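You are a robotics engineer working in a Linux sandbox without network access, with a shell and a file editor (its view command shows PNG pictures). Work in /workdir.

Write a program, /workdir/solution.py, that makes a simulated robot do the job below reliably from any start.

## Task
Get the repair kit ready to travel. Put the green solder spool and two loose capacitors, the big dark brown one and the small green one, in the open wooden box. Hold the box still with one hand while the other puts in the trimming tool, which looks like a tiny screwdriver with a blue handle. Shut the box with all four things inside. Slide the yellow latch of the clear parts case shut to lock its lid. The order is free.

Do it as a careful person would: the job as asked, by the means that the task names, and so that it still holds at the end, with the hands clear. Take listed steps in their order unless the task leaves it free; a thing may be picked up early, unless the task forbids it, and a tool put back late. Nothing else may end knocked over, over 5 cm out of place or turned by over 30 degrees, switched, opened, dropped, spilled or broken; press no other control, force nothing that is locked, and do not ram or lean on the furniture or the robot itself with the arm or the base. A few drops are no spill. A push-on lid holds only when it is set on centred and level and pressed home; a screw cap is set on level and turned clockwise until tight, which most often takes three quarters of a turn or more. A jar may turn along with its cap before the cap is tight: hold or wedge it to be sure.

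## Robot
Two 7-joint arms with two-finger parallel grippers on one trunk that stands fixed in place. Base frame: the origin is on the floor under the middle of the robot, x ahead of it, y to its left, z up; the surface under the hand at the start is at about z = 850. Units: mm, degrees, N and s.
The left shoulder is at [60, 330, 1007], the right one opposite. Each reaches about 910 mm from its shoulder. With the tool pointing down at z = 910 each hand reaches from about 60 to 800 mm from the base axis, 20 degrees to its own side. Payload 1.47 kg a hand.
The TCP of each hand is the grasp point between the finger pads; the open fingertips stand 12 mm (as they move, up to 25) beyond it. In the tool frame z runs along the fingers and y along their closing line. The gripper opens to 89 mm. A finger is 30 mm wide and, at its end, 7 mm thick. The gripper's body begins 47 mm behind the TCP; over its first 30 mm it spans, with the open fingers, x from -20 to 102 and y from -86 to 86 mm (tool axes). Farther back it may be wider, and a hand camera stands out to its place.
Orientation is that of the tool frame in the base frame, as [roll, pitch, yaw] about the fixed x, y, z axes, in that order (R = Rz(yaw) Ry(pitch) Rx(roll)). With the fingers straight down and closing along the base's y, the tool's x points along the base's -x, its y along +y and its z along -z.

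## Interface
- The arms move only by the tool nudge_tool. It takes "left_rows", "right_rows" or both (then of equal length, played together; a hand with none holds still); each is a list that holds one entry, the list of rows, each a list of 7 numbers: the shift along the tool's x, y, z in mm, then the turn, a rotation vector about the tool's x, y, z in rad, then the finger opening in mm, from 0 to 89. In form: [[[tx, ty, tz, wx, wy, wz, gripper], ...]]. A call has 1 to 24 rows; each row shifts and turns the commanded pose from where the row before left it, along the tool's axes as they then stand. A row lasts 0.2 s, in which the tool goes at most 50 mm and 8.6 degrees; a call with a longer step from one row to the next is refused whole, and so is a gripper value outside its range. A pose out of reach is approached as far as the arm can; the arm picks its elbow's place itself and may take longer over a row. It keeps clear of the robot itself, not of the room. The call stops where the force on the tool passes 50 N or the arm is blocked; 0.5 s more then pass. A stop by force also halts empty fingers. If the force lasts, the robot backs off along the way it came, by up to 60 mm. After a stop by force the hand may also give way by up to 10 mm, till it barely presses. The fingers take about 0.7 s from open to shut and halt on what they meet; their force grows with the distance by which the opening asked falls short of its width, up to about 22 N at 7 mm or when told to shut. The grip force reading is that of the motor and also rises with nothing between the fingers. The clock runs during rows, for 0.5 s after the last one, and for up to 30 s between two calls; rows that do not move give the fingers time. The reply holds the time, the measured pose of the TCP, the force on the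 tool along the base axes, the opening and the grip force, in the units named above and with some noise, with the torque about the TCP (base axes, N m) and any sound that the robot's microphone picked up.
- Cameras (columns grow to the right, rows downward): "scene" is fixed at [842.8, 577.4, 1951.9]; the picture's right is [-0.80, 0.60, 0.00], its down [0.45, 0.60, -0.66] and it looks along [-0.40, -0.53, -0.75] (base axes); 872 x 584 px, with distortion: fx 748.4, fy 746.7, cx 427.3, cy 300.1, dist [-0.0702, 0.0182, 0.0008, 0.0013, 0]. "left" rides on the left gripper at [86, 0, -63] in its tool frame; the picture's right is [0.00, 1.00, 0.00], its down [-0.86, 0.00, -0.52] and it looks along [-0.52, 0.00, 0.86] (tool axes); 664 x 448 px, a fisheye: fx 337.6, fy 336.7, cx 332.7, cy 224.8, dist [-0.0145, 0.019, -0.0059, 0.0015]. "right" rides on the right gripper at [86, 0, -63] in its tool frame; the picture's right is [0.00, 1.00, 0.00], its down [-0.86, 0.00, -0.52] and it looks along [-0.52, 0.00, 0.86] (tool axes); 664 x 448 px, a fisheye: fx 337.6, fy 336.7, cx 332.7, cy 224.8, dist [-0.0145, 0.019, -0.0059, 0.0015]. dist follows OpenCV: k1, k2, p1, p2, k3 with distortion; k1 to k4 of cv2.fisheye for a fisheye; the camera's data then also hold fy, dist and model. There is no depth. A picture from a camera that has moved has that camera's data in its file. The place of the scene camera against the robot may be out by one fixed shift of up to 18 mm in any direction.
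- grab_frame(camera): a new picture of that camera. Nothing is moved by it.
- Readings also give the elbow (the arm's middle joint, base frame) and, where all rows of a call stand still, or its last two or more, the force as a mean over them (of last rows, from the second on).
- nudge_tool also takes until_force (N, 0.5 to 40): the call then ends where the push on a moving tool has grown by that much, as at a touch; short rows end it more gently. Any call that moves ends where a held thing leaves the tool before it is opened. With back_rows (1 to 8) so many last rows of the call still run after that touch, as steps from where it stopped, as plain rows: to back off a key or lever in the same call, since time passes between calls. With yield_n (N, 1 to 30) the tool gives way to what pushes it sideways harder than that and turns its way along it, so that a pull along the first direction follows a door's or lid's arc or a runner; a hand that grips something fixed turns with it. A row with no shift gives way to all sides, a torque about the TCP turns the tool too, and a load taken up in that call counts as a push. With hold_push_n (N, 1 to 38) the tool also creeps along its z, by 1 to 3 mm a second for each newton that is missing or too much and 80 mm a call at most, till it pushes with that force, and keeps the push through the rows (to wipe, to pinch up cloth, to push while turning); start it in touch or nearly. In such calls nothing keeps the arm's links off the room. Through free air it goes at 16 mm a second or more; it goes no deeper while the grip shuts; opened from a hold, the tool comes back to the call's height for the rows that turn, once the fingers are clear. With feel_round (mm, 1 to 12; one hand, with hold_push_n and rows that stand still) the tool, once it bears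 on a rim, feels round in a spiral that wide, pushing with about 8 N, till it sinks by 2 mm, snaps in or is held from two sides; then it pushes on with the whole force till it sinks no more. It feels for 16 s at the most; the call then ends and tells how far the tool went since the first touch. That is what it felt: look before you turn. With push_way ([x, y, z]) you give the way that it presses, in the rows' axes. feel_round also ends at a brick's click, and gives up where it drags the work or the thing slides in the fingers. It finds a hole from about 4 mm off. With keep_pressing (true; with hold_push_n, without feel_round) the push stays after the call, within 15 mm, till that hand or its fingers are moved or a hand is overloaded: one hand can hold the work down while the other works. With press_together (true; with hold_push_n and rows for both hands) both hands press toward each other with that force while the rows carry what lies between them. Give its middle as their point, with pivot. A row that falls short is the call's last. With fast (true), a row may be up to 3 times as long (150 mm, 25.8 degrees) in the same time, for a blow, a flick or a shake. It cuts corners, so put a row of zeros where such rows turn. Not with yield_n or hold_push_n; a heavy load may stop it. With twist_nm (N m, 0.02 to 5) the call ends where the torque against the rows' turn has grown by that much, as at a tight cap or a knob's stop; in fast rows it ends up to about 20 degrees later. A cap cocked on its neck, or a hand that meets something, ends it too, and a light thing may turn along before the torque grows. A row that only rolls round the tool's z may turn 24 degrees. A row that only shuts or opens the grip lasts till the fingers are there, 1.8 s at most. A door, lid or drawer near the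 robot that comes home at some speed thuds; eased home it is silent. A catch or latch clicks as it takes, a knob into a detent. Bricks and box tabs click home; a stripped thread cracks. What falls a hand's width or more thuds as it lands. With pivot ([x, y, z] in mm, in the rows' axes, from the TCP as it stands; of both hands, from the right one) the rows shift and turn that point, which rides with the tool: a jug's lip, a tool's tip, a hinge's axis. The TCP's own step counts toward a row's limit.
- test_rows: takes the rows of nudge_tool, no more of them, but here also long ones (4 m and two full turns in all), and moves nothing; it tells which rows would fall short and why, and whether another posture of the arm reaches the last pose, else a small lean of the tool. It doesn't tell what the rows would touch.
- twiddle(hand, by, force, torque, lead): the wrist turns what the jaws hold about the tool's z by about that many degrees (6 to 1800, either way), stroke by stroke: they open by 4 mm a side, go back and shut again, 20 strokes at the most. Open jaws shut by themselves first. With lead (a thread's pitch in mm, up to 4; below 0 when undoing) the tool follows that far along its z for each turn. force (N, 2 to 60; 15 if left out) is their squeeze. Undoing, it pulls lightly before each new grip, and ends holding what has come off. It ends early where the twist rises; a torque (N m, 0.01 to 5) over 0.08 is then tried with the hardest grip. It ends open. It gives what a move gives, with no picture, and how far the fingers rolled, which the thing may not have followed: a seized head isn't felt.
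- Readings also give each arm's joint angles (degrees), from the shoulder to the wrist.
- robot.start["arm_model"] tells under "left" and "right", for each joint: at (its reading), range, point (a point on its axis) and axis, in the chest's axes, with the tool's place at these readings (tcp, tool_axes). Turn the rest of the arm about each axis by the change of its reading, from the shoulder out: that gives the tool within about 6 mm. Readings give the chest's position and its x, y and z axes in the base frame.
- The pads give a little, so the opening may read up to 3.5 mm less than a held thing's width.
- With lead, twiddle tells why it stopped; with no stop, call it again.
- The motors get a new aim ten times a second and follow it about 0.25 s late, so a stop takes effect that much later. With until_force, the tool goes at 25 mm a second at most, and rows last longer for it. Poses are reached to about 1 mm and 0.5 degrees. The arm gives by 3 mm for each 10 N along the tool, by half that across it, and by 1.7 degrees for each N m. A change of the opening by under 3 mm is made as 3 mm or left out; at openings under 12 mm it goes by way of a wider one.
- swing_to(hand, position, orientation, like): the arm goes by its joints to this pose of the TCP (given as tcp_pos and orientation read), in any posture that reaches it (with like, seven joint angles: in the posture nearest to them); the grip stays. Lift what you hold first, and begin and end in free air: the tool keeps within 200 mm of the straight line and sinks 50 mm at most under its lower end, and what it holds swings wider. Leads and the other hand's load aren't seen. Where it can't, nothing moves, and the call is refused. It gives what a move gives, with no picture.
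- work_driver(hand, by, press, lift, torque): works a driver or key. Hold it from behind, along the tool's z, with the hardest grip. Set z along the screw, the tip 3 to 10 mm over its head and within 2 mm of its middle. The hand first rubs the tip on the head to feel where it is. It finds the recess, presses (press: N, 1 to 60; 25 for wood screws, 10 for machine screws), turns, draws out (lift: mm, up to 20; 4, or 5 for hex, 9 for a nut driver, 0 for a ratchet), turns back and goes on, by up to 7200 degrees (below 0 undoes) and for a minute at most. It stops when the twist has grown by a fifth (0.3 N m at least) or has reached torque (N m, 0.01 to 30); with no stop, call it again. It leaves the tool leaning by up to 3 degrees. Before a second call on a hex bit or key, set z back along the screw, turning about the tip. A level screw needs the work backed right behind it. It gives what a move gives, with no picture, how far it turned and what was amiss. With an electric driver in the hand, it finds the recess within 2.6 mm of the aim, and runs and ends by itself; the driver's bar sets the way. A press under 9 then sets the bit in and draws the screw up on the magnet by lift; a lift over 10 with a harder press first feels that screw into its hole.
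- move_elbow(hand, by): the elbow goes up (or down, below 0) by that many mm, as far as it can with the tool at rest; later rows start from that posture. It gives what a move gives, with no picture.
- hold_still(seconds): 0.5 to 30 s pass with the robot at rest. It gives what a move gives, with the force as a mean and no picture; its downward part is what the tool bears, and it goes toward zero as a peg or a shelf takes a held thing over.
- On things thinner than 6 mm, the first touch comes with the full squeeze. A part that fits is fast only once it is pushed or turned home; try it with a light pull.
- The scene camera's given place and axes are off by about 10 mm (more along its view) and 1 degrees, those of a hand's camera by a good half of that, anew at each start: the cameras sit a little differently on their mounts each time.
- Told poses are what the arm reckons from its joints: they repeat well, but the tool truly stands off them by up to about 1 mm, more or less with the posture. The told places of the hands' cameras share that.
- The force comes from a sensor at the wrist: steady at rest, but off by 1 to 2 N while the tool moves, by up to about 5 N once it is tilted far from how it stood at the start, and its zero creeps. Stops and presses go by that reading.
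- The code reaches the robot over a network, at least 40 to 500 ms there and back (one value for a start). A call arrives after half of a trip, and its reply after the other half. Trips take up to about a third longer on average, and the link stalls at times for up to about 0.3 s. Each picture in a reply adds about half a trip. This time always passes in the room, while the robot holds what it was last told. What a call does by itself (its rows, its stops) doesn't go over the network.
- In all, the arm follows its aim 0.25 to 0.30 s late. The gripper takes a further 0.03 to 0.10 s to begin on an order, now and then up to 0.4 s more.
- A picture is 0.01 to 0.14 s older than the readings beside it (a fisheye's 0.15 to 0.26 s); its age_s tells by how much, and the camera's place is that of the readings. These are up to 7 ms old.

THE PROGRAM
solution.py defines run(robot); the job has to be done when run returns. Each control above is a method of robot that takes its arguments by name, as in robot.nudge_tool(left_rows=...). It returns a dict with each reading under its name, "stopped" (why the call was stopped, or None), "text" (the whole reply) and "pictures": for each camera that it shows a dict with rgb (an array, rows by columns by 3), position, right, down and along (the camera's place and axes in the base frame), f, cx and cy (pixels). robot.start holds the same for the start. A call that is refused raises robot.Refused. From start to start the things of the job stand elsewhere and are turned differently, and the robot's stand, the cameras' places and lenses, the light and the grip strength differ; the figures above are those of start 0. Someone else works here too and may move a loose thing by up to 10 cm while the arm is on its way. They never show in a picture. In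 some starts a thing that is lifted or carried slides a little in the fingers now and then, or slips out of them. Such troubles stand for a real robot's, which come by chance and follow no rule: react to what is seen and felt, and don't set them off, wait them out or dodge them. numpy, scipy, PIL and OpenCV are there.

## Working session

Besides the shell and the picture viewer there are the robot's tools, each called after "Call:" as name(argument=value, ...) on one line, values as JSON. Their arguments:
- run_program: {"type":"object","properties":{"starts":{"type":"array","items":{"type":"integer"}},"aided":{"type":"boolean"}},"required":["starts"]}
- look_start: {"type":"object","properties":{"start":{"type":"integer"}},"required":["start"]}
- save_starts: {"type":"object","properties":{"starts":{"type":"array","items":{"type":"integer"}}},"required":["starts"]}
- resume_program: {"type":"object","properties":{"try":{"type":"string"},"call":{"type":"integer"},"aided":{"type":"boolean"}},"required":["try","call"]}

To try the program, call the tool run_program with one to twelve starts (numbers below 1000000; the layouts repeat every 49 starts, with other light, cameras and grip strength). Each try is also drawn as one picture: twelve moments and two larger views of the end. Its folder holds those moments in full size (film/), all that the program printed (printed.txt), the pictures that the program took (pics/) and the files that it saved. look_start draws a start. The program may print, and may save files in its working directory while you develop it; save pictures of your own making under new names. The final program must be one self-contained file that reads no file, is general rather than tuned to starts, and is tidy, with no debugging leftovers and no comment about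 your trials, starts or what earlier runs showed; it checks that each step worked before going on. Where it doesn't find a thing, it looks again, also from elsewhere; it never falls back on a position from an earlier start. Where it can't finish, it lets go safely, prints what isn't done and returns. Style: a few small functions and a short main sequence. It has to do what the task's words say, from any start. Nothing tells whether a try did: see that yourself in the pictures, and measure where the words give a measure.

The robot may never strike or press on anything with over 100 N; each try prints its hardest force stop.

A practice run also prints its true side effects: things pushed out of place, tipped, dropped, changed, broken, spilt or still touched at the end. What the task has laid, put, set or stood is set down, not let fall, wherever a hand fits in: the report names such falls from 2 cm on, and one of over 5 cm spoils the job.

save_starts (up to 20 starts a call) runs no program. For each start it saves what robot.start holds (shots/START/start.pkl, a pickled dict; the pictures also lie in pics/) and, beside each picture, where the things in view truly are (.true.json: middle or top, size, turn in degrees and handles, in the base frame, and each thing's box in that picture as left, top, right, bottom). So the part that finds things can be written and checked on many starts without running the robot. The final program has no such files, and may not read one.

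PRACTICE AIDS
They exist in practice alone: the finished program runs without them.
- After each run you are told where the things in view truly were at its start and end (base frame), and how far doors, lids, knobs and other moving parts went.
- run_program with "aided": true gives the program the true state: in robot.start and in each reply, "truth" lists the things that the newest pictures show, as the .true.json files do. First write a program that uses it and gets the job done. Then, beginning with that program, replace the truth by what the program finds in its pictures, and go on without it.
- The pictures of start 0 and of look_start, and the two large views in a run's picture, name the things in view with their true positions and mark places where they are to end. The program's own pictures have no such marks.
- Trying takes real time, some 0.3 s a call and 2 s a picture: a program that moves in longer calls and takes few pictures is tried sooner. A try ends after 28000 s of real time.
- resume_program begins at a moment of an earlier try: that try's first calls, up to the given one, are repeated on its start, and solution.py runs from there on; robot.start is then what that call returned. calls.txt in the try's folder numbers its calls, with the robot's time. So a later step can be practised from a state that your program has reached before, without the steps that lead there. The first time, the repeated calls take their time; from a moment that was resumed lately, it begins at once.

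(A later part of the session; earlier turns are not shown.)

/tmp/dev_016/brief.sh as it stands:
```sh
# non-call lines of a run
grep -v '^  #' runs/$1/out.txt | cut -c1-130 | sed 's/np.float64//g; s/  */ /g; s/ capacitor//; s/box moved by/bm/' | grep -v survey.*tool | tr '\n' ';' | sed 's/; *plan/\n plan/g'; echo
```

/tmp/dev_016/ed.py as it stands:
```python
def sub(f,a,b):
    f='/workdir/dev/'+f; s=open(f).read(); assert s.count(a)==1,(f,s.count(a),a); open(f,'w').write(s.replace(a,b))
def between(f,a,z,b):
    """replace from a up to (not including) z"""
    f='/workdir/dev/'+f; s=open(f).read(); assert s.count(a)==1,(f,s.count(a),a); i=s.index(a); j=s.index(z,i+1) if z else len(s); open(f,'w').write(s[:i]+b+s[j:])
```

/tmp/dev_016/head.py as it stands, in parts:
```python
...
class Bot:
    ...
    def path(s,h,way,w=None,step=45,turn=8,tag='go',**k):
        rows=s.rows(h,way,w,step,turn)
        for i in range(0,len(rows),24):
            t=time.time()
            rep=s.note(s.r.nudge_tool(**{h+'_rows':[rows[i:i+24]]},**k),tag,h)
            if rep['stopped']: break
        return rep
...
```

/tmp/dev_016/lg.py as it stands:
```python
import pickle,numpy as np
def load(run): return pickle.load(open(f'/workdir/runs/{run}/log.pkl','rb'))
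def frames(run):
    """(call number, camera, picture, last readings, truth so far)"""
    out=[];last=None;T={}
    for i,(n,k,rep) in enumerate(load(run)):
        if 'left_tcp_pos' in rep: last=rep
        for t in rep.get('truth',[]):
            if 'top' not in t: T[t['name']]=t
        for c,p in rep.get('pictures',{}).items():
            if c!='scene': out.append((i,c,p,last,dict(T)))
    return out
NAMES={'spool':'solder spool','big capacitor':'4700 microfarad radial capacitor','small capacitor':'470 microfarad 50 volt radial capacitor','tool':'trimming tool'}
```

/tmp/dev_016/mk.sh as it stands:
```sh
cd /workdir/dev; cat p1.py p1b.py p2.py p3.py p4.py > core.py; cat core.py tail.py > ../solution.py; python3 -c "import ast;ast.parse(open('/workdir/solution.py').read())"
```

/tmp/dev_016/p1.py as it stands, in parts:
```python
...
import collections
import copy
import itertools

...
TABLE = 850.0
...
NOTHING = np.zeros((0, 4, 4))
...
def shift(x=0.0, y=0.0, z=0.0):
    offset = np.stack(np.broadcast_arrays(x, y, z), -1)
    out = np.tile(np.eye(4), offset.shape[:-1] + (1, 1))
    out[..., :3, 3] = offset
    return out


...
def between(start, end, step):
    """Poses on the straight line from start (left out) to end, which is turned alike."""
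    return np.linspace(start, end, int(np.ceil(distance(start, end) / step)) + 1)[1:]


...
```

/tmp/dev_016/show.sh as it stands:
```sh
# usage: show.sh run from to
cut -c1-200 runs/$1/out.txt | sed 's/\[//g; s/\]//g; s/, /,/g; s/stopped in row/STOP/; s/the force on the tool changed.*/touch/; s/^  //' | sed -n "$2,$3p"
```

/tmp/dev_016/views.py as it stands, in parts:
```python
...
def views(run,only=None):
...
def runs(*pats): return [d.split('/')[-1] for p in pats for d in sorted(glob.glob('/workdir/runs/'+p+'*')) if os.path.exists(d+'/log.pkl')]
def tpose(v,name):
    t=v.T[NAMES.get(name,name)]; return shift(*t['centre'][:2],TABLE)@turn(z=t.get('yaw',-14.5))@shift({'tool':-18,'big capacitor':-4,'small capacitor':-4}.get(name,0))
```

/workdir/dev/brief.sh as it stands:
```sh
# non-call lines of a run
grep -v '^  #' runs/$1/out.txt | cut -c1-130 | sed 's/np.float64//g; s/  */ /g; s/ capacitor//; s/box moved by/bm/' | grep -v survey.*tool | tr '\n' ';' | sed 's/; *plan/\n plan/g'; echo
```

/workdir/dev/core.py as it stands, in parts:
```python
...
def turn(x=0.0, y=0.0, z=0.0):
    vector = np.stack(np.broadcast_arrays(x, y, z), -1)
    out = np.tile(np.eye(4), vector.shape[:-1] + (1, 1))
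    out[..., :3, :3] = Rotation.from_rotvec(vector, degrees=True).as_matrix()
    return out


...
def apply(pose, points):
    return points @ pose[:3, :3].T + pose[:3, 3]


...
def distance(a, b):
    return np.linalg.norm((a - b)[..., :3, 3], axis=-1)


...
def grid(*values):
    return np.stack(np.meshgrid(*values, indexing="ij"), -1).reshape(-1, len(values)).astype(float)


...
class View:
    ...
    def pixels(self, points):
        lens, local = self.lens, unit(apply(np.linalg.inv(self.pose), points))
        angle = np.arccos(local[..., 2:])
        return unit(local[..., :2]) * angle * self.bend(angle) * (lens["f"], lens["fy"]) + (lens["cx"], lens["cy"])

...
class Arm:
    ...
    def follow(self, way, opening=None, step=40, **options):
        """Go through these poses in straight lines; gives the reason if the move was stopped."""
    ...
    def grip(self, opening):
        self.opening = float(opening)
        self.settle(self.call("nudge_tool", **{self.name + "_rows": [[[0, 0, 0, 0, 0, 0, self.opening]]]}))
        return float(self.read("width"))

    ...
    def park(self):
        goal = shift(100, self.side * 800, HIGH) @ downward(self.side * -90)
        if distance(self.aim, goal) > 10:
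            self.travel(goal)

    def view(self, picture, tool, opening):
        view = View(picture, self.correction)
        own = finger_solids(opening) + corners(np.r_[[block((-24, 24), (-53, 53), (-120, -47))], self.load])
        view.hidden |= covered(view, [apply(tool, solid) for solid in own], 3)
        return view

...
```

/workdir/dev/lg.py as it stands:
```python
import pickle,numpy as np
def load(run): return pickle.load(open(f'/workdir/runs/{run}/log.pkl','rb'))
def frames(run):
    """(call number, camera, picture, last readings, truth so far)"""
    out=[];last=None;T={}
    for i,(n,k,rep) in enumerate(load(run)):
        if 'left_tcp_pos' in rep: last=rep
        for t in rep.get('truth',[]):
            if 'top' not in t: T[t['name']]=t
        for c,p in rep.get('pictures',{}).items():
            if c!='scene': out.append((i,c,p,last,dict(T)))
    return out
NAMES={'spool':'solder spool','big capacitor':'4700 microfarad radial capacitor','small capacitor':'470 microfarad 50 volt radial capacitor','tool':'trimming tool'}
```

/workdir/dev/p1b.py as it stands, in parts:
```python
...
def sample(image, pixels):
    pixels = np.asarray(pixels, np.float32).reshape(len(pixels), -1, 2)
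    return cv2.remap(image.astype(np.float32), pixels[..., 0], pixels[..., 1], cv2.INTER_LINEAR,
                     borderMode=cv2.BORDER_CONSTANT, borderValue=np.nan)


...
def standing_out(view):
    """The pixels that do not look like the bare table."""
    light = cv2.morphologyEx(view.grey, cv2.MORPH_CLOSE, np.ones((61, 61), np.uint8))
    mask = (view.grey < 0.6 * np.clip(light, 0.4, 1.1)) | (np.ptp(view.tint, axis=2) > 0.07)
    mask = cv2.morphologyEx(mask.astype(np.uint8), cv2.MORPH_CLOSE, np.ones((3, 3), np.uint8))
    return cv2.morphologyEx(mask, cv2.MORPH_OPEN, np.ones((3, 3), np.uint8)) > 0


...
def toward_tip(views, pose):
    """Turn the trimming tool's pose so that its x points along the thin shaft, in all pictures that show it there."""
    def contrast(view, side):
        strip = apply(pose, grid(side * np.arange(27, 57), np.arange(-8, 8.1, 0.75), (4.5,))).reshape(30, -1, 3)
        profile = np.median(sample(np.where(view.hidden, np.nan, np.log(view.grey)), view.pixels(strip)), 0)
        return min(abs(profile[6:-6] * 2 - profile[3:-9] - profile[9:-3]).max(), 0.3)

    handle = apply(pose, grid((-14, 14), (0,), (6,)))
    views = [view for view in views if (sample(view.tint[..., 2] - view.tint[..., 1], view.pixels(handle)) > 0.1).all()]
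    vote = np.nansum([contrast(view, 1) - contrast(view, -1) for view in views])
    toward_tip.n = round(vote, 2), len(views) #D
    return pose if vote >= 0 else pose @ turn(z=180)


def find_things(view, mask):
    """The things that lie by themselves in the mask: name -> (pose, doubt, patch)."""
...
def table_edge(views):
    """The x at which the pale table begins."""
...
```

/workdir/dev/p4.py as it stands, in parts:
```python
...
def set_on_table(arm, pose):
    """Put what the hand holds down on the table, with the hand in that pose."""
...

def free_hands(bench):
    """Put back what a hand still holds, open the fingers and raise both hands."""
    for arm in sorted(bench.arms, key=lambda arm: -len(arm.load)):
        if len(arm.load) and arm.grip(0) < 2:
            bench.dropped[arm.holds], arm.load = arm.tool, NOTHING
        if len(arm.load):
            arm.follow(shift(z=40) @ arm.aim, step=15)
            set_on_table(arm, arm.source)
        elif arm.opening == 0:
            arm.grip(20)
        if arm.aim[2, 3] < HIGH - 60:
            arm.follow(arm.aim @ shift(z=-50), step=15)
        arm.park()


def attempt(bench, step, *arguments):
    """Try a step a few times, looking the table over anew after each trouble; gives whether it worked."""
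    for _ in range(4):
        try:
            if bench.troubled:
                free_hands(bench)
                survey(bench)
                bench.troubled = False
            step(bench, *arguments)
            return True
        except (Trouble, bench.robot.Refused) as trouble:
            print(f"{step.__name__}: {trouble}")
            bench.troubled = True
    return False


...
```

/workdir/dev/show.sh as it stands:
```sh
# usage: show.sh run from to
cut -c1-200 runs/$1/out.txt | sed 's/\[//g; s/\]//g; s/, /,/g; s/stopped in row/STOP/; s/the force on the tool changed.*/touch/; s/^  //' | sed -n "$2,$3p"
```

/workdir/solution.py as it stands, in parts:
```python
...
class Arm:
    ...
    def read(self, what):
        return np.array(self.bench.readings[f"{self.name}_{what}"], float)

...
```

Call:
run_program(starts=[14,61,19,20], aided=true)

```text
start 14: the program ran to its end; ended at 258 s after 91 calls; force stops 0; side effects: wood box is still touched; trim tool is still touched; picture: runs/017_start14/film.png
truly, at the start (base frame, mm): solder spool middle [328.0, -191.0, 861.0], turned 151.0 degrees; wooden box top [327.0, 221.0, 860.0], turned -72.0 degrees; 4700 microfarad radial capacitor middle [193.0, 89.0, 859.0], turned 42.0 degrees; wooden box middle [327.0, 221.0, 873.0], turned -72.0 degrees; 470 microfarad 50 volt radial capacitor middle [350.0, -63.0, 856.0], turned 22.0 degrees; trimming tool middle [181.0, -24.0, 854.0], turned -73.0 degrees; wooden box lid middle [307.0, 282.0, 942.0], turned to 105.0 degrees (shut 0.0, open 105.0); case latch middle [574.0, -199.0, 907.0], slid to 0.0 (shut 12.0, open 0.0); 680 microfarad radial capacitor middle [529.0, -314.0, 856.0], turned 48.0 degrees; 680 microfarad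 radial capacitor middle [518.0, -354.0, 856.0], turned -118.0 degrees; 680 microfarad radial capacitor middle [505.0, -310.0, 859.0], turned 128.0 degrees; 680 microfarad radial capacitor middle [491.0, -312.0, 860.0], turned 128.0 degrees; 680 microfarad radial capacitor middle [527.0, -289.0, 856.0], turned 80.0 degrees; 680 microfarad radial capacitor middle [494.0, -344.0, 856.0], turned -142.0 degrees; 680 microfarad radial capacitor middle [484.0, -325.0, 860.0], turned 96.0 degrees; 680 microfarad radial capacitor middle [517.0, -279.0, 856.0], turned 80.0 degrees
truly, at the end (base frame, mm): solder spool middle [328.0, -191.0, 861.0], turned 151.0 degrees; wooden box top [327.0, 221.0, 860.0], turned -71.0 degrees; wooden box middle [327.0, 221.0, 873.0], turned -71.0 degrees; 470 microfarad 50 volt radial capacitor middle [350.0, -63.0, 856.0], turned 22.0 degrees; trimming tool middle [380.0, 228.0, 1337.0], turned 22.0 degrees; wooden box lid middle [307.0, 281.0, 942.0], turned to 105.0 degrees (shut 0.0, open 105.0); case latch middle [574.0, -199.0, 907.0], slid to 0.0 (shut 12.0, open 0.0); 1000 microfarad axial capacitor middle [428.0, 35.0, 862.0], turned 22.0 degrees; 1000 microfarad axial capacitor middle [460.0, 53.0, 858.0], turned 33.0 degrees; 1000 microfarad axial capacitor middle [439.0, 22.0, 857.0], turned -160.0 degrees; 1000 microfarad axial capacitor middle [425.0, 2.0, 857.0], turned -27.0 degrees; 1000 microfarad axial capacitor middle [471.0, 39.0, 857.0], turned 30.0 degrees; 1000 microfarad axial capacitor middle [492.0, 76.0, 860.0], turned 29.0 degrees; 1000 microfarad axial capacitor middle [461.0, 12.0, 857.0], turned 44.0 degrees; 1000 microfarad axial capacitor middle [495.0, 50.0, 858.0], turned -20.0 degrees; 1000 microfarad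 axial capacitor middle [484.0, 28.0, 857.0], turned -146.0 degrees
truly, parts that move: wooden box lid turns from 0 (shut) to 105 (open) degrees: 105 at the start, 105 to 105 on the way, 105 at the end; case latch slides from 12 (shut) to 0 (open) mm: 0 at the start, 0 to 0 on the way, 0 at the end; parts scale tare button slides from 0 (shut) to 2 (open) mm: -0 at the start, -0 to -0 on the way, -0 at the end; tester cover turns from 0 (shut) to 100 (open) degrees: -0 at the start, -0 to -0 on the way, -0 at the end; alcohol pump dish slides from 0 (shut) to 7 (open) mm: -0 at the start, -0 to -0 on the way, -0 at the end; tester switch slides from 0 (shut) to 14 (open) mm: 0 at the start, 0 to 0 on the way, 0 at the end; tester start key slides from 0 (shut) to 2 (open) mm: -0 at the start, -0 to -0 on the way, -0 at the end; tester dial turns from 0 (shut) to 120 (open) degrees: 0 at the start, 0 to 0 on the way, 0 at the end
lock_case: no free way for the left hand
lock_case: no free way for the left hand
free_hands: no free way for the left hand
free_hands: no free way for the left hand
free_hands: no free way for the left hand
free_hands: no free way for the left hand
Not done: the tool is not in the box; the small capacitor is not in the box; the spool is not in the box; the big capacitor is not in the box; the box is not shut; the parts case is not locked
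cpu 139 calls 92

start 61: the program ran to its end; ended at 326 s after 141 calls; force stops 0; side effects: none; picture: runs/017_start61/film.png
truly, at the start (base frame, mm): solder spool middle [259.0, 34.0, 861.0], turned 149.0 degrees; wooden box top [271.0, 175.0, 860.0], turned 171.0 degrees; 4700 microfarad radial capacitor middle [226.0, -235.0, 859.0], turned -166.0 degrees; wooden box middle [271.0, 175.0, 873.0], turned 171.0 degrees; 470 microfarad 50 volt radial capacitor middle [331.0, 14.0, 856.0], turned 113.0 degrees; trimming tool middle [367.0, -228.0, 854.0], turned 71.0 degrees; wooden box lid middle [334.0, 166.0, 942.0], turned to 105.0 degrees (shut 0.0, open 105.0); case latch middle [574.0, -249.0, 907.0], slid to 0.0 (shut 12.0, open 0.0); 1000 microfarad axial capacitor middle [450.0, -84.0, 857.0], turned -14.0 degrees; 1000 microfarad axial capacitor middle [473.0, -119.0, 857.0], turned -26.0 degrees; 1000 microfarad axial capacitor middle [425.0, -48.0, 857.0], turned -27.0 degrees; 1000 microfarad axial capacitor middle [448.0, -64.0, 858.0], turned -14.0 degrees; 1000 microfarad axial capacitor middle [476.0, -104.0, 860.0], turned 157.0 degrees; 1000 microfarad axial capacitor middle [492.0, -135.0, 860.0], turned 46.0 degrees; 1000 microfarad axial capacitor middle [474.0, -75.0, 857.0], turned -25.0 degrees; film capacitor middle [486.0, -194.0, 854.0], turned -136.0 degrees
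truly, at the end (base frame, mm): solder spool middle [288.0, 190.0, 871.0], turned 26.0 degrees; wooden box top [272.0, 175.0, 860.0], turned 171.0 degrees; 4700 microfarad radial capacitor middle [282.0, 138.0, 872.0], turned -8.0 degrees; wooden box middle [272.0, 175.0, 873.0], turned 171.0 degrees; 470 microfarad 50 volt radial capacitor middle [264.0, 218.0, 866.0], turned -15.0 degrees; trimming tool middle [258.0, 156.0, 864.0], turned 84.0 degrees; wooden box lid middle [272.0, 175.0, 900.0], turned to -0.0 degrees (shut 0.0, open 105.0); case latch middle [589.0, -252.0, 907.0], slid to 12.5 (shut 12.0, open 0.0); alcohol pump dish middle [400.0, -1050.0, 929.0], slid to -0.0 (shut 0.0, open 7.0)
truly, parts that move: wooden box lid turns from 0 (shut) to 105 (open) degrees: 105 at the start, -0 to 105 on the way, -0 at the end; case latch slides from 12 (shut) to 0 (open) mm: 0 at the start, 0 to 12.5 on the way, 12.5 at the end; parts scale tare button slides from 0 (shut) to 2 (open) mm: -0 at the start, -0 to -0 on the way, -0 at the end; alcohol pump dish slides from 0 (shut) to 7 (open) mm: -0 at the start, -0 to -0 on the way, -0 at the end; tester switch slides from 0 (shut) to 14 (open) mm: 0 at the start, 0 to 0 on the way, 0 at the end; parts case lid turns from 0 (shut) to 180 (open) degrees: -0 at the start, -0 to -0 on the way, -0 at the end
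The repair kit is ready to travel.
cpu 22 calls 142

start 19: the program ran to its end; ended at 300 s after 137 calls; force stops 0; side effects: none; picture: runs/017_start19/film.png
truly, at the start (base frame, mm): solder spool middle [460.0, -220.0, 861.0], turned -8.0 degrees; wooden box top [494.0, 138.0, 860.0], turned -113.0 degrees; 4700 microfarad radial capacitor middle [298.0, -43.0, 859.0], turned 144.0 degrees; wooden box middle [494.0, 138.0, 873.0], turned -113.0 degrees; 470 microfarad 50 volt radial capacitor middle [410.0, -312.0, 856.0], turned -63.0 degrees; trimming tool middle [383.0, -161.0, 854.0], turned -82.0 degrees; wooden box lid middle [519.0, 197.0, 942.0], turned to 105.0 degrees (shut 0.0, open 105.0); case latch middle [674.0, -249.0, 907.0], slid to 0.0 (shut 12.0, open 0.0); empty label core middle [400.0, -360.0, 863.0], turned -90.0 degrees; 1000 microfarad axial capacitor middle [528.0, -15.0, 862.0], turned 22.0 degrees; 1000 microfarad axial capacitor middle [560.0, 3.0, 858.0], turned 33.0 degrees; 1000 microfarad axial capacitor middle [539.0, -28.0, 857.0], turned -160.0 degrees; 1000 microfarad axial capacitor middle [525.0, -48.0, 857.0], turned -27.0 degrees; 1000 microfarad axial capacitor middle [571.0, -11.0, 857.0], turned 30.0 degrees; 1000 microfarad axial capacitor middle [592.0, 26.0, 860.0], turned 29.0 degrees; 1000 microfarad axial capacitor middle [561.0, -38.0, 857.0], turned 44.0 degrees
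truly, at the end (base frame, mm): solder spool middle [482.0, 155.0, 871.0], turned -135.0 degrees; wooden box top [494.0, 138.0, 860.0], turned -113.0 degrees; 4700 microfarad radial capacitor middle [532.0, 137.0, 872.0], turned 67.0 degrees; wooden box middle [494.0, 138.0, 873.0], turned -113.0 degrees; 470 microfarad 50 volt radial capacitor middle [453.0, 132.0, 866.0], turned -112.0 degrees; trimming tool middle [511.0, 117.0, 864.0], turned 160.0 degrees; wooden box lid middle [494.0, 137.0, 900.0], turned to -0.0 degrees (shut 0.0, open 105.0); case latch middle [690.0, -252.0, 907.0], slid to 12.4 (shut 12.0, open 0.0)
truly, parts that move: wooden box lid turns from 0 (shut) to 105 (open) degrees: 105 at the start, -0 to 105 on the way, -0 at the end; case latch slides from 12 (shut) to 0 (open) mm: 0 at the start, 0 to 12.5 on the way, 12.4 at the end; tester switch slides from 0 (shut) to 14 (open) mm: 0 at the start, 0 to 0 on the way, 0 at the end; parts case lid turns from 0 (shut) to 180 (open) degrees: -0 at the start, -0 to -0 on the way, -0 at the end
The repair kit is ready to travel.
cpu 29 calls 138

start 20: the program ran to its end; ended at 312 s after 142 calls; force stops 0; side effects: none; picture: runs/017_start20/film.png
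truly, at the start (base frame, mm): solder spool middle [437.0, 7.0, 861.0], turned 5.0 degrees; wooden box top [328.0, 135.0, 860.0], turned -81.0 degrees; 4700 microfarad radial capacitor middle [273.0, -47.0, 859.0], turned 115.0 degrees; wooden box middle [328.0, 135.0, 873.0], turned -81.0 degrees; 470 microfarad 50 volt radial capacitor middle [400.0, -98.0, 856.0], turned -42.0 degrees; trimming tool middle [280.0, -189.0, 854.0], turned 94.0 degrees; wooden box lid middle [318.0, 198.0, 942.0], turned to 105.0 degrees (shut 0.0, open 105.0); case latch middle [674.0, -249.0, 907.0], slid to 0.0 (shut 12.0, open 0.0); empty label core middle [400.0, -360.0, 863.0], turned -90.0 degrees; 1000 microfarad axial capacitor middle [525.0, -48.0, 857.0], turned -27.0 degrees; 1000 microfarad axial capacitor middle [550.0, -84.0, 857.0], turned -14.0 degrees; 1000 microfarad axial capacitor middle [573.0, -119.0, 857.0], turned -26.0 degrees; 1000 microfarad axial capacitor middle [548.0, -64.0, 858.0], turned -14.0 degrees; film capacitor middle [586.0, -194.0, 854.0], turned -136.0 degrees; 680 microfarad radial capacitor middle [551.0, -340.0, 856.0], turned -95.0 degrees; 1000 microfarad axial capacitor middle [576.0, -104.0, 860.0], turned 157.0 degrees
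truly, at the end (base frame, mm): solder spool middle [308.0, 146.0, 871.0], turned -31.0 degrees; wooden box top [329.0, 136.0, 860.0], turned -82.0 degrees; 4700 microfarad radial capacitor middle [362.0, 155.0, 872.0], turned 99.0 degrees; wooden box middle [329.0, 136.0, 873.0], turned -82.0 degrees; 470 microfarad 50 volt radial capacitor middle [295.0, 109.0, 866.0], turned -82.0 degrees; trimming tool middle [354.0, 126.0, 864.0], turned -169.0 degrees; wooden box lid middle [328.0, 135.0, 900.0], turned to -0.0 degrees (shut 0.0, open 105.0); case latch middle [690.0, -252.0, 907.0], slid to 12.5 (shut 12.0, open 0.0)
truly, parts that move: wooden box lid turns from 0 (shut) to 105 (open) degrees: 105 at the start, -0 to 105 on the way, -0 at the end; case latch slides from 12 (shut) to 0 (open) mm: 0 at the start, 0 to 12.5 on the way, 12.5 at the end; tester switch slides from 0 (shut) to 14 (open) mm: 0 at the start, 0 to 0 on the way, 0 at the end; parts case lid turns from 0 (shut) to 180 (open) degrees: -0 at the start, -0 to -0 on the way, -0 at the end
The repair kit is ready to travel.
cpu 22 calls 143
```

```bash
cd /workdir; sh dev/show.sh 017_start14 1 3; echo; grep -n -v '^  #' runs/017_start14/out.txt | head -8 | cut -c1-200; sh dev/show.sh 017_start14 26 62 | cut -c1-150; for s in 61 19 20; do sh dev/brief.sh 017_start$s | tail -4 | cut -c1-260; grep -c thud runs/017_start$s/out.txt; done
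```

```text
# 1 4 travel>swing l 99.3,800.4,1119.7 F 0.2,-0.1,-0.1 w 88.9 q -74,0,-12,92,0,88,5 
# 2 8 travel>swing r 100.1,-800.2,1120.1 F 0.1,-0.1,0.0 w 88.9 q -98,0,13,92,0,88,5 
# 3 12 travel>swing l 339.3,219.8,1129.9 F 0.2,1.1,-0.2 w 88.9 q 14,-16,2,105,6,110,-143 

16:  survey 160 (0.95, 572) {'sma': (347.0, -66.0, 23), 'spo': (328.0, -192.0, 97), 'big': (191.0, 86.0, 41), 'too': (177.0, -8.0, 108), 'box': (327.0, 220.0, -71), 'lat': (577.0, -200.0, -15)} []
17:  plan tool left True [  0.   0. -57.] [12. 36. 10.] [[-0.0, 0.6, -0.8], [43.8, -46.1, 58.2]]
22:  seen tool [176.7  -6.9] 107 off 0.6 0 doubt 0.048 (np.float32(0.52), 5)
33:  box moved by [-0.6 -1.7] -0.1 (1.0, 222)
39:  box moved by [-0.   3.1] 0.0 (0.91, 245)
42:  down tool [12.3 36.3 43.1] -87
43:pack: the tool did not go down into the box
46:pack: no free way for the left hand
# 30 65 pack>pick_up l 179.5,-15.0,938.9 F 0.0,-0.5,0.0 w 12.7 q 68,-19,2,141,1,58,-3 
# 31 71 stand_aside>travel l 310.3,411.4,1058.7 F -0.2,-0.1,-0.4 w 12.7 q 28,-52,-28,136,-22,91,21 
# 32 73 stand_aside>travel l 338.0,500.0,948.2 F -0.1,0.1,0.0 w 12.7 q 23,-41,-47,144,-31,70,26 
# 33 75 stand_aside>travel l 338.1,500.1,948.4 F -0.1,0.2,-0.2 w 12.7 q -9,-29,-21,146,-11,62,8 
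# 34 78 travel>swing r 297.1,164.0,1120.5 F -0.3,-0.2,0.6 w 88.9 q 71,-4,4,109,-39,58,-107 
# 35 80 hold_box>travel r 297.7,163.8,968.0 F -0.2,-0.3,0.7 w 19.5 q 68,3,5,123,-53,42,-88 
# 37 hold_box>look grab_frame right 
box moved by -0.6 -1.7 -0.1 (1.0,222)
# 38 83 pack>hold_box r 295.8,164.6,938.3 F -0.2,0.3,1.0 w 19.5 q 68,5,5,125,-57,39,-83 
# 39 85 hold_box>touch r 295.9,164.0,908.4 F -0.3,-0.1,0.6 w 19.5 q 68,8,5,125,-62,37,-78 
# 40 86 hold_box>grip r 295.4,164.3,908.6 F 0.0,-0.1,1.2 w 6.0 q 68,8,5,125,-61,37,-78 
# 41 91 put_in>travel l 370.0,223.2,970.7 F -0.4,0.1,-0.3 w 12.7 q 13,-28,6,143,3,65,38 
# 43 put_in>look grab_frame left 
box moved by -0.   3.1 0.0 (0.91,245)
# 44 94 pack>put_in l 373.4,224.6,946.4 F -0.2,0.1,-0.1 w 12.7 q 12,-26,6,146,3,61,38 
# 45 96 put_in>touch l 374.2,224.3,919.0 F -0.3,0.2,0.8 w 12.7 q 12,-24,6,148,3,55,38 STOP 8 (left hand): touch
down tool 12.3 36.3 43.1 -87
pack: the tool did not go down into the box
# 46 97 free_hands>grip l 374.3,224.3,919.0 F -0.4,0.1,0.6 w 12.7 q 12,-24,6,148,3,55,38 
# 47 98 free_hands l 373.6,224.3,959.1 F 0.0,0.1,-0.4 w 12.7 q 12,-27,6,144,3,63,38 
pack: no free way for the left hand
# 48 104 free_hands>grip l 373.7,224.1,958.9 F -0.1,-0.1,-0.4 w 12.7 q 12,-27,6,144,3,63,38 
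# 49 105 free_hands l 374.1,224.6,998.8 F -0.2,0.0,-0.3 w 12.7 q 12,-29,5,138,3,70,38 
pack: no free way for the left hand
# 50 111 free_hands>grip l 374.1,224.5,998.6 F -0.3,0.0,-0.3 w 12.7 q 12,-29,5,138,3,70,38 
# 51 112 free_hands l 373.5,224.3,1038.1 F 0.0,0.2,-0.6 w 12.7 q 12,-29,5,132,3,77,38 
pack: no free way for the left hand
# 52 119 free_hands>grip l 373.6,224.3,1038.7 F -0.2,0.1,-0.2 w 12.7 q 12,-29,5,132,3,77,38 
# 53 120 free_hands l 374.0,224.6,1078.3 F -0.3,0.2,-0.3 w 12.7 q 12,-29,5,126,3,83,38 
pack: no free way for the left hand
# 54 126 free_hands>grip l 374.1,224.5,1078.5 F -0.2,0.1,-0.3 w 12.7 q 12,-29,5,126,3,83,38 
# 55 127 free_hands l 374.2,224.5,1118.3 F -0.2,0.5,-0.3 w 12.7 q 11,-28,5,118,3,89,38 
pack: no free way for the left hand
# 56 133 free_hands>grip l 374.1,224.3,1118.3 F -0.3,0.5,-0.2 w 12.7 q 11,-28,5,118,3,89,38 
# 57 134 free_hands l 373.7,224.2,1157.9 F -0.2,0.1,-0.2 w 12.7 q 11,-26,5,110,2,96,38 
pack: no free way for the left hand
# 58 141 free_hands>grip l 373.8,224.1,1158.2 F -0.1,-0.2,-0.4 w 12.7 q 11,-26,5,110,2,96,38 
 plan tool right True [ 0. -0. -57.] [12. 36. 10.] [[-0.0, 0.6, -0.8], [43.8, -46.1, 58.2]]; seen tool [ 363. -245.] 71 off 1.6 1 doubt 0.035 (np.float32(0.38), 5); bm [ 0.5 -0. ] 0.1 (0.99, 243); bm [-2.4 -2.2] -0.0 (0.98, 218); down tool [11.9 35.7 12.1] -87
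 plan small left True [ 0. 0. -57.] [ 17. -37. 18.] None; seen small [331.5 10.1] 113 off 0.8 1 doubt 0.039 ; bm [2.3 1.4] -0.3 (0.98, 181); down small [ 17.2 -37.5 10. ] 180
 plan spool left True [ 0. 0. -57.] [-13. -18. 20.] None; seen spool [257.6 34.5] 114 off 1.1 0 doubt 0.025 ; bm [-0.2 -0. ] 0.0 (0.98, 189); down spool [-14.3 -17.3 10.7] 179
 plan big right True [ 0. -0. -57.] [-10. 35. 22.] None; seen big [ 229.9 -232.7] -166 off 3.3 0 doubt 0.035 ; bm [-1.5 0.1] 0.3 (0.98, 208); down big [-10.3 34. 18.6] -179; bm [1.7 1.8] -0.0 (0.92, 130); lid gap 2.5; latch [16.5 0.4] slid 13.5;The repair kit 
1
 plan tool right True [ 0. -0. -57.] [12. 36. 10.] [[-0.0, 0.6, -0.8], [43.8, -46.1, 58.2]]; seen tool [ 380.7 -144.9] -82 off 0.4 0 doubt 0.058 (np.float32(-0.76), 7); bm [ 0. -1.6] -0.0 (0.92, 251); bm [-0. 4.7] 0.0 (0.88, 233); down tool [12. 35.4 9. ] -87
 plan small right True [ 0. -0. -57.] [ 17. -37. 18.] None; seen small [ 409.6 -310.2] 116 off 2.5 -3 doubt 0.038 ; bm [ 1.8 -1. ] 0.0 (0.97, 182); down small [ 17.1 -36.8 9. ] 180
 plan spool right True [ 0. -0. -57.] [-13. -20. 19.] None; seen spool [ 461.6 -220.4] -165 off 3.9 0 doubt 0.023 ; bm [-0.1 0. ] -0.1 (0.97, 199); down spool [-13.2 -19.7 11.1] -177
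 plan big left True [ 0. 0. -57.] [-10. 35. 22.] None; seen big [301. -44.1] 144 off 1.3 0 doubt 0.036 ; bm [-2.2 -1.5] 0.5 (0.99, 202); down big [-10.5 35.2 18.3] -180; bm [-1.3 0.7] -0.1 (0.92, 155); lid gap 1.9; latch [16.2 1.1] slid 13.2;The repair kit is 
0
 plan tool right True [ 0. -0. -57.] [12. 36. 10.] [[-0.0, 0.6, -0.8], [43.8, -46.1, 58.2]]; seen tool [ 282.2 -207.5] 94 off 0.9 0 doubt 0.052 (np.float32(0.56), 5); bm [-0. -0.6] -0.1 (0.97, 245); bm [0.6 4.1] -0.4 (0.79, 224); down tool [12.1 36. 9.5] -87
 plan small right True [ 0. -0. -57.] [ 17. -38. 18.] None; seen small [398.8 -95.9] 136 off 1.7 -1 doubt 0.041 ; bm [ 1.2 -1.6] -0.3 (0.94, 175); down small [ 17.5 -37.4 9. ] -180
 plan spool left True [ 0. 0. -57.] [-13. -20. 22.] None; seen spool [437.2 9.4] 134 off 4.4 0 doubt 0.027 ; bm [-2.9 -0.8] 0.2 (0.96, 201); down spool [-13.2 -19.5 10.5] -179
 plan big left True [ 0. -0. -57.] [-10. 34. 22.] None; seen big [274.9 -47.7] 115 off 3.6 2 doubt 0.064 ; bm [0.1 0.4] 0.5 (0.97, 221); down big [-9.7 34.9 18.4] -179; bm [ 1.5 -1.7] -0.6 (0.89, 131); lid gap 2.0; latch [16.2 1. ] slid 13.2;The repair kit is 
1
```

```bash
cd /workdir/dev; cat > /tmp/t10.py <<'E'
import sys; sys.path.insert(0,'/workdir/dev')
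from views import *; import core
ims=[]; data={}
for r in runs('012','013','016','017'):
    if r=='016_start14': continue
    V=[]
    for v in views(r,lambda i,t: i<30):
        if NAMES['tool'] not in v.T: continue
        V.append(v)
        if 'line_up' in v.tag: break
    T=tpose(V[-1],'tool')
    seen=[find_things(v,standing_out(v)).get('tool') for v in V[-1:]]
    P=seen[0][0] if seen[0] else T
    if P[:3,0]@T[:3,0]<0: P=P@turn(z=180)
    edge=table_edge(V[:6])
    S=[]
    for v in V:
        handle=apply(P,grid((-14,14),(0,),(6,)))
        if not (sample(v.tint[...,2]-v.tint[...,1],v.pixels(handle))>0.1).all(): continue
        strip=apply(P,grid(np.arange(-70,70.1,0.5),np.arange(-12,12.1,0.5),(4.5,))).reshape(281,-1,3)
        S.append(dict(g=sample(np.where(v.hidden,np.nan,v.grey),v.pixels(strip)),x=strip[...,0],edge=edge,d=distance(v.pose,P)))
    data[r]=S
    ims.append(np.hstack([np.nan_to_num(s['g'].T,nan=0.5) for s in (S[0],S[len(S)//2],S[-2],S[-1])]))
pickle.dump(data,open('/tmp/tip.pkl','wb'))
cv2.imwrite('/tmp/a.png',np.clip(np.vstack(ims)*200,0,255).astype(np.uint8)); print(list(data))
E
python3 /tmp/t10.py
```

```text
['012_start0', '012_start2', '012_start3', '012_start4', '013_start2', '013_start5', '013_start6', '013_start7', '013_start8', '013_start9', '016_start10', '016_start12', '016_start13', '016_start15', '016_start16', '016_start17', '016_start18', '017_start14', '017_start19', '017_start20', '017_start61']
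```

View /tmp/a.png

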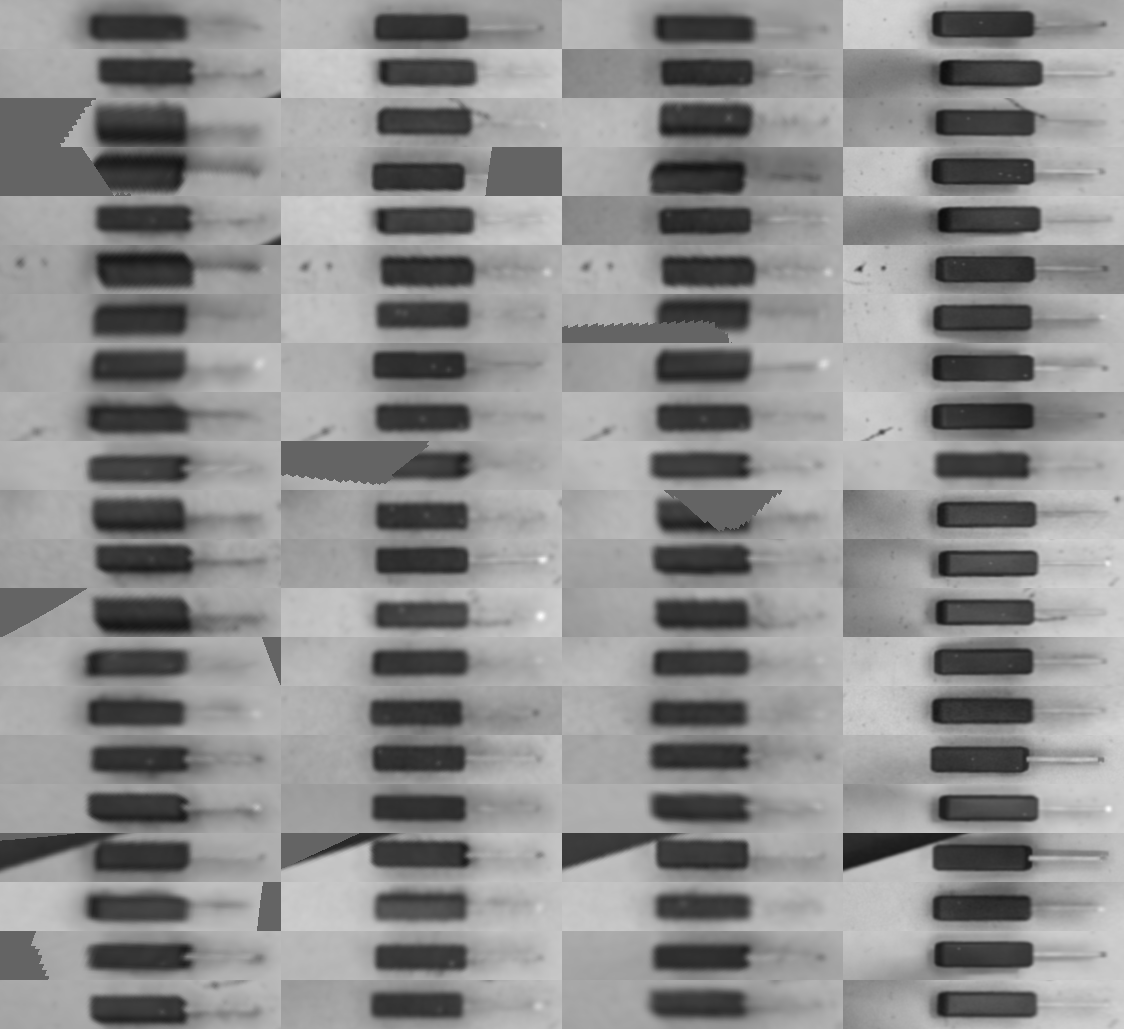

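```bash
cd /workdir/dev; cat > /tmp/t11.py <<'E'
import pickle,numpy as np,warnings; warnings.simplefilter('ignore')
D=pickle.load(open('/tmp/tip.pkl','rb'))
xs=np.arange(-70,70.1,0.5)
def ridge(g,side,w=(5,)):
    p=np.median(np.log(g[(xs*side>=27)&(xs*side<57)]),0)[4:-4]
    o=0
    for k in w:
        a,b=p[k:-k]-p[:-2*k],p[k:-k]-p[2*k:]
        r=np.where(a*b>0,np.minimum(abs(a),abs(b)),0*a)
        o=np.maximum(o,r[10-k:len(r)-10+k].max())
    return min(o,0.15) if np.isfinite(o) else o
for r,S in D.items():
    R=[(ridge(s['g'],1,(3,6)),ridge(s['g'],-1,(3,6))) for s in S]
    v=[a-b for a,b in R]
    print(r,'sum %.2f'%np.nansum(v),'far %.2f'%np.nansum(v[:-1]),' '.join('%.0f/%.0f'%(100*a,100*b) for a,b in R))
E
python3 /tmp/t11.py
```

```text
012_start0 sum 0.29 far 0.22 5/1 7/1 10/1 4/1 8/1
012_start2 sum 0.32 far 0.22 10/0 7/1 2/0 5/1 11/1
012_start3 sum 0.26 far 0.18 6/nan 6/0 4/0 5/1 5/0 9/1
012_start4 sum 0.33 far 0.19 13/nan 7/1 7/1 nan/1 10/1 15/1
013_start2 sum 0.37 far 0.26 13/0 5/0 1/0 8/1 13/1
013_start5 sum 0.36 far 0.25 15/1 8/2 6/2 14/3
013_start6 sum 0.21 far 0.07 6/0 1/1 2/1 4/nan 14/1
013_start7 sum 0.38 far 0.27 6/0 3/0 9/0 11/0 12/1
013_start8 sum 0.19 far 0.18 15/1 3/2 3/0 3/1
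013_start9 sum 0.22 far 0.17 6/1 7/1 3/1 5/nan 4/1 6/1
016_start10 sum 0.30 far 0.16 9/1 4/1 5/1 nan/1 15/0
016_start12 sum 0.43 far 0.36 15/1 12/0 8/0 3/1 8/1
016_start13 sum 0.39 far 0.34 7/nan 4/nan 3/1 13/0 15/1 5/-0 6/1
016_start15 sum 0.16 far 0.06 3/2 2/1 4/0 10/1
016_start16 sum 0.17 far 0.11 8/0 1/1 5/1 2/2 8/2
016_start17 sum 0.32 far 0.17 3/1 4/0 6/1 6/0 15/0
016_start18 sum 0.39 far 0.28 15/0 4/0 4/0 6/0 10/0
017_start14 sum 0.26 far 0.14 5/0 7/0 3/nan 4/1 15/4
017_start19 sum 0.42 far 0.30 14/1 nan/1 10/1 5/1 3/1 2/0 12/1
017_start20 sum 0.32 far 0.17 4/nan 7/1 3/1 8/0 15/-0
017_start61 sum 0.31 far 0.27 15/1 7/1 5/0 2/1 5/1
```

```bash
cd /workdir/dev; cat > /tmp/e5.py <<'E'
import sys; sys.path.insert(0,'/workdir/dev')
from ed import *
between('p1b.py','    def contrast(view, side):','    handle = apply','''    def ridge(view, side):
        strip = apply(pose, grid(side * np.arange(27, 57), np.arange(-8, 8.1, 0.5), (4.5,))).reshape(30, -1, 3)
        profile = np.median(sample(np.where(view.hidden, np.nan, np.log(view.grey)), view.pixels(strip)), 0)
        steps = [[profile - np.roll(profile, by) for by in (-width, 0, width)] for width in (3, 6)]
        return min(abs(np.median(steps, 1))[:, 6:-6].max(), 0.15)

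''')
sub('p1b.py','contrast(view, 1) - contrast(view, -1)','ridge(view, 1) - ridge(view, -1)')
sub('p1b.py','toward_tip.n = round(vote, 2)','toward_tip.n = round(float(vote), 2)')
between('p4.py','def free_hands','def attempt','''def free_hands(bench):
    """Back off with both hands, put back what one still holds, and park them."""
    for arm in bench.arms:
        if len(arm.load) and arm.grip(0) < 2:
            bench.dropped[arm.holds], arm.load = arm.tool, NOTHING
        if not len(arm.load) and arm.opening == 0:
            arm.grip(20)
        if arm.aim[2, 3] < TABLE + 150:
            arm.follow(shift(z=50) @ arm.aim if len(arm.load) else arm.aim @ shift(z=-50), step=15)
    first, second = sorted(bench.arms, key=lambda arm: len(arm.load))
    with contextlib.suppress(Trouble):
        first.park()
    if len(second.load):
        set_on_table(second, second.source)
    second.park()
    first.park()


''')
sub('p1.py','import copy\n','import contextlib\nimport copy\n')
E
python3 /tmp/e5.py; sh mk.sh; cat x_lid.py; grep -A9 'shut_lid>look' ../runs/017_start20/out.txt | cut -c1-150; grep -n -i 'nudge' ../runs/017_start20/calls.txt | tail -22 | head -12 | cut -c1-100
```

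```text
def run(robot):
    robot.start.setdefault('arm_model',{'left': {'at': [35.81, -9.68, 2.19, 95.13, 0.34, 94.54, -142.03], 'range': [[-175.0, 175.0], [-116.0, 118.0], [-175.0, 175.0], [-3.0, 181.0], [-175.0, 175.0], [-95.0, 178.0], [-175.0, 175.0]], 'point': [[60.0, 330.0, 0.0], [60.0, 330.0, 0.0], [20.1, 358.8, 288.8], [60.8, 326.9, 297.6], [324.8, 120.1, 402.0], [324.8, 120.1, 402.0], [384.7, 73.4, 305.0]], 'axis': [[0.0, 0.0, -1.0], [0.5851, 0.811, 0.0], [0.1363, -0.0983, -0.9858], [0.6152, 0.7884, 0.0064], [-0.7856, 0.6137, -0.0792], [0.6156, 0.7881, 0.0004], [-0.0003, -0.0003, 1.0]], 'slides': [False, False, False, False, False, False, False], 'tcp': [384.7, 73.4, 155.2], 'tool_axes': [[-1.0, 0.0005, -0.0003], [0.0005, 1.0, 0.0003], [0.0003, 0.0003, -1.0]]}, 'right': {'at': [65.93, -42.92, -22.78, 108.14, -16.48, 111.58, -137.45], 'range': [[-175.0, 175.0], [-116.0, 118.0], [-175.0, 175.0], [-3.0, 181.0], [-175.0, 175.0], [-95.0, 178.0], [-175.0, 175.0]], 'point': [[60.0, -330.0, 0.0], [60.0, -330.0, 0.0], [-21.4, -512.2, 214.6], [11.6, -488.1, 247.5], [240.7, -307.3, 442.9], [240.7, -307.3, 442.9], [296.7, -255.8, 345.9]], 'axis': [[0.0, 0.0, 1.0], [-0.913, 0.4079, 0.0], [-0.2777, -0.6217, 0.7323], [-0.7262, 0.635, 0.2637], [0.6841, 0.6293, 0.3687], [-0.677, 0.736, -0.0001], [0.0007, 0.0005, -1.0]], 'slides': [False, False, False, False, False, False, False], 'tcp': [296.8, -255.7, 196.1], 'tool_axes': [[-1.0, -0.001, -0.0007], [-0.001, 1.0, 0.0005], [0.0007, 0.0005, -1.0]]}})
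    bench=Bench(robot); arm=bench.arms[0]; arm.opening=28.
    box=shift(305.5,13.5,TABLE)@turn(z=-13)
    way,op=min((lid_way(f,0,30) for f in (1,-1)),key=lambda w:np.abs(box@w[0][0]-arm.tool)[:3,:3].sum())
    def rep(tag):
        t=bench.readings['text']; r=robot.grab_frame(camera='scene'); L=[x for x in r['truth'] if x['name']=='wooden box lid'][0]
        print(tag,L['now'],L['pivot'],'thud' in t,bench.readings['left_tcp_pos'])
    arm.move(box@way[1:-1],op[1:-1],step=6); rep('8')
    arm.move(box@way[-1],step=0.6); rep('4')
    for k in range(4):
        arm.move(box@shift(x=2*k+2,z=-k-1)@way[-1],step=0.25); rep(k)
  # 111 shut_lid>look grab_frame right 
  box moved by [ 1.5 -1.7] -0.6 (0.89, 131)
  # 112 228 close_box>shut_lid r [286.3, 217.4, 1040.3] F [0.3, 0.4, -0.2] w 28.1 q [49, 37, 36, 58, -24, 99, -109] 
  # 113 230 shut_lid>touch r [287.1, 212.8, 1004.9] F [0.0, 0.0, 0.2] w 28.1 q [46, 35, 37, 68, -23, 92, -108] 
  # 114 236 close_box>shut_lid r [300.1, 114.9, 980.2] F [-0.3, -0.3, -0.4] w 40.0 q [18, -6, 38, 126, 26, 45, -148] 
  # 115 239 close_box>shut_lid r [303.6, 91.2, 937.2] F [-0.2, -1.3, -0.2] w 43.2 q [20, -7, 34, 136, 45, 35, -167] 
  # 116 244 close_box>shut_lid r [303.3, 89.7, 928.7] F [-0.3, -1.2, -0.1] w 43.2 q [21, -7, 34, 137, 45, 34, -168] 
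  # 117 250 close_box>shut_lid r [304.4, 84.6, 922.7] F [-0.1, -0.4, -0.1] w 43.2 q [21, -6, 33, 138, 46, 33, -170]  heard: thud
  # 118 255 close_box>shut_lid r [305.9, 76.9, 919.4] F [-0.2, -0.4, -0.1] w 43.2 q [20, -7, 33, 139, 47, 34, -171] 
  # 119 257 close_box>shut_lid r [306.2, 66.8, 989.9] F [-0.3, -0.4, -0.2] w 43.2 q [16, -17, 32, 135, 44, 47, -166] 
114:114 235.6 s nudge_tool
115:115 238.7 s nudge_tool
116:116 244.2 s nudge_tool
117:117 249.7 s nudge_tool
118:118 254.7 s nudge_tool
119:119 256.6 s nudge_tool
120:120 258.6 s nudge_tool
123:123 268.9 s nudge_tool
124:124 271.6 s nudge_tool
125:125 272.5 s nudge_tool
126:126 274.7 s nudge_tool
128:128 284.8 s nudge_tool
```

```bash
cd /workdir/dev; cat > x_lid2.py <<'E'

def run(robot):
    import pickle
    from PIL import Image
    L=pickle.load(open('/workdir/runs/017_start20/log.pkl','rb')) if False else None
    rows=ROWS
    for i in range(0,len(rows),5):
        r=robot.nudge_tool(right_rows=[rows[i:i+5]])
        g=robot.grab_frame(camera='right'); Lid=[x for x in g['truth'] if x['name']=='wooden box lid']
        print(i,Lid and Lid[0]['now'],'thud' in r['text'],r['right_tcp_pos'],r['right_contact_force'])
E
python3 - <<'E'
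import sys; sys.path.insert(0,'/workdir/dev')
from lg import *
L=load('017_start20'); rows=[r for c in (116,117) for r in L[c][1]['right_rows'][0]]+L[118][1]['right_rows'][0][:7]
open('/workdir/solution.py','w').write('ROWS=%r\n'%rows+open('/workdir/dev/x_lid2.py').read())
E
```

```text
(no output)
```

Call:
resume_program(try="017_start20", call=115, aided=true)

```text
start 20: the program ran to its end; ended at 261 s after 22 calls; force stops 0; side effects: none; picture: runs/018_start20/film.png
truly, at the start (base frame, mm): solder spool middle [437.0, 7.0, 861.0], turned 5.0 degrees; wooden box top [328.0, 135.0, 860.0], turned -81.0 degrees; 4700 microfarad radial capacitor middle [273.0, -47.0, 859.0], turned 115.0 degrees; wooden box middle [328.0, 135.0, 873.0], turned -81.0 degrees; 470 microfarad 50 volt radial capacitor middle [400.0, -98.0, 856.0], turned -42.0 degrees; trimming tool middle [280.0, -189.0, 854.0], turned 94.0 degrees; wooden box lid middle [318.0, 198.0, 942.0], turned to 105.0 degrees (shut 0.0, open 105.0); case latch middle [674.0, -249.0, 907.0], slid to 0.0 (shut 12.0, open 0.0); empty label core middle [400.0, -360.0, 863.0], turned -90.0 degrees; 1000 microfarad axial capacitor middle [525.0, -48.0, 857.0], turned -27.0 degrees; 1000 microfarad axial capacitor middle [550.0, -84.0, 857.0], turned -14.0 degrees; 1000 microfarad axial capacitor middle [573.0, -119.0, 857.0], turned -26.0 degrees; 1000 microfarad axial capacitor middle [548.0, -64.0, 858.0], turned -14.0 degrees; film capacitor middle [586.0, -194.0, 854.0], turned -136.0 degrees; 680 microfarad radial capacitor middle [551.0, -340.0, 856.0], turned -95.0 degrees; 1000 microfarad axial capacitor middle [576.0, -104.0, 860.0], turned 157.0 degrees
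truly, at the end (base frame, mm): solder spool middle [308.0, 146.0, 871.0], turned -31.0 degrees; wooden box top [329.0, 136.0, 860.0], turned -82.0 degrees; 4700 microfarad radial capacitor middle [362.0, 155.0, 872.0], turned 99.0 degrees; wooden box middle [329.0, 136.0, 873.0], turned -82.0 degrees; 470 microfarad 50 volt radial capacitor middle [295.0, 109.0, 866.0], turned -82.0 degrees; trimming tool middle [354.0, 126.0, 864.0], turned -169.0 degrees; wooden box lid middle [328.0, 135.0, 900.0], turned to -0.0 degrees (shut 0.0, open 105.0); case latch middle [674.0, -249.0, 907.0], slid to 0.0 (shut 12.0, open 0.0); 1000 microfarad axial capacitor middle [528.0, -15.0, 862.0], turned 22.0 degrees; 1000 microfarad axial capacitor middle [525.0, -48.0, 857.0], turned -27.0 degrees; 1000 microfarad axial capacitor middle [539.0, -28.0, 857.0], turned -160.0 degrees; 1000 microfarad axial capacitor middle [560.0, 3.0, 858.0], turned 33.0 degrees; 1000 microfarad axial capacitor middle [571.0, -11.0, 857.0], turned 30.0 degrees; 1000 microfarad axial capacitor middle [561.0, -38.0, 857.0], turned 44.0 degrees; 1000 microfarad axial capacitor middle [548.0, -64.0, 858.0], turned -14.0 degrees; 1000 microfarad axial capacitor middle [550.0, -84.0, 857.0], turned -14.0 degrees
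truly, parts that move: wooden box lid turns from 0 (shut) to 105 (open) degrees: 105 at the start, -0 to 105 on the way, -0 at the end; case latch slides from 12 (shut) to 0 (open) mm: 0 at the start, 0 to 0 on the way, 0 at the end; tester switch slides from 0 (shut) to 14 (open) mm: 0 at the start, 0 to 0 on the way, 0 at the end
0 9.3 False [303.5, 91.3, 935.4] [-0.5, -0.9, -0.2]
5 7.5 False [303.7, 89.9, 933.3] [-0.4, -0.9, -0.2]
10 6.2 False [303.7, 90.0, 931.4] [-0.5, -1.1, -0.3]
15 5.0 False [303.8, 89.7, 929.3] [-0.4, -0.7, -0.4]
20 4.3 False [303.6, 89.5, 928.3] [-0.4, -0.4, -0.1]
25 2.9 False [303.7, 89.4, 926.1] [-0.1, -0.7, -0.3]
30 1.5 False [303.7, 89.1, 923.9] [-0.1, -0.7, -0.1]
35 -0.0 True [304.0, 88.0, 923.0] [-0.4, -0.3, 0.0]
40 -0.0 False [304.5, 85.9, 921.7] [-0.3, -0.6, -0.1]
45 -0.0 False [303.8, 84.8, 922.1] [-0.2, -0.5, 0.0]
50 -0.0 False [304.4, 82.9, 921.0] [-0.2, -0.6, -0.2]
```

```bash
cd /workdir; ls runs/018_start20/pics | grep png | head -20; python3 - <<'E'
import cv2,glob,numpy as np
F=sorted(glob.glob('/workdir/runs/018_start20/pics/*right.png'))
ims=[cv2.resize(cv2.imread(f)[170:400,200:470],None,fx=1.5,fy=1.5) for f in F]
sel=[ims[i] for i in (-11,-7,-5,-4)]
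cv2.imwrite('/tmp/a.png',np.clip(np.vstack([np.hstack(sel[:2]),np.hstack(sel[2:])])*1.5,0,255).astype(np.uint8))
E
```

```text
147_right.png
149_right.png
151_right.png
153_right.png
155_right.png
157_right.png
160_right.png
162_right.png
164_right.png
166_right.png
168_right.png
```

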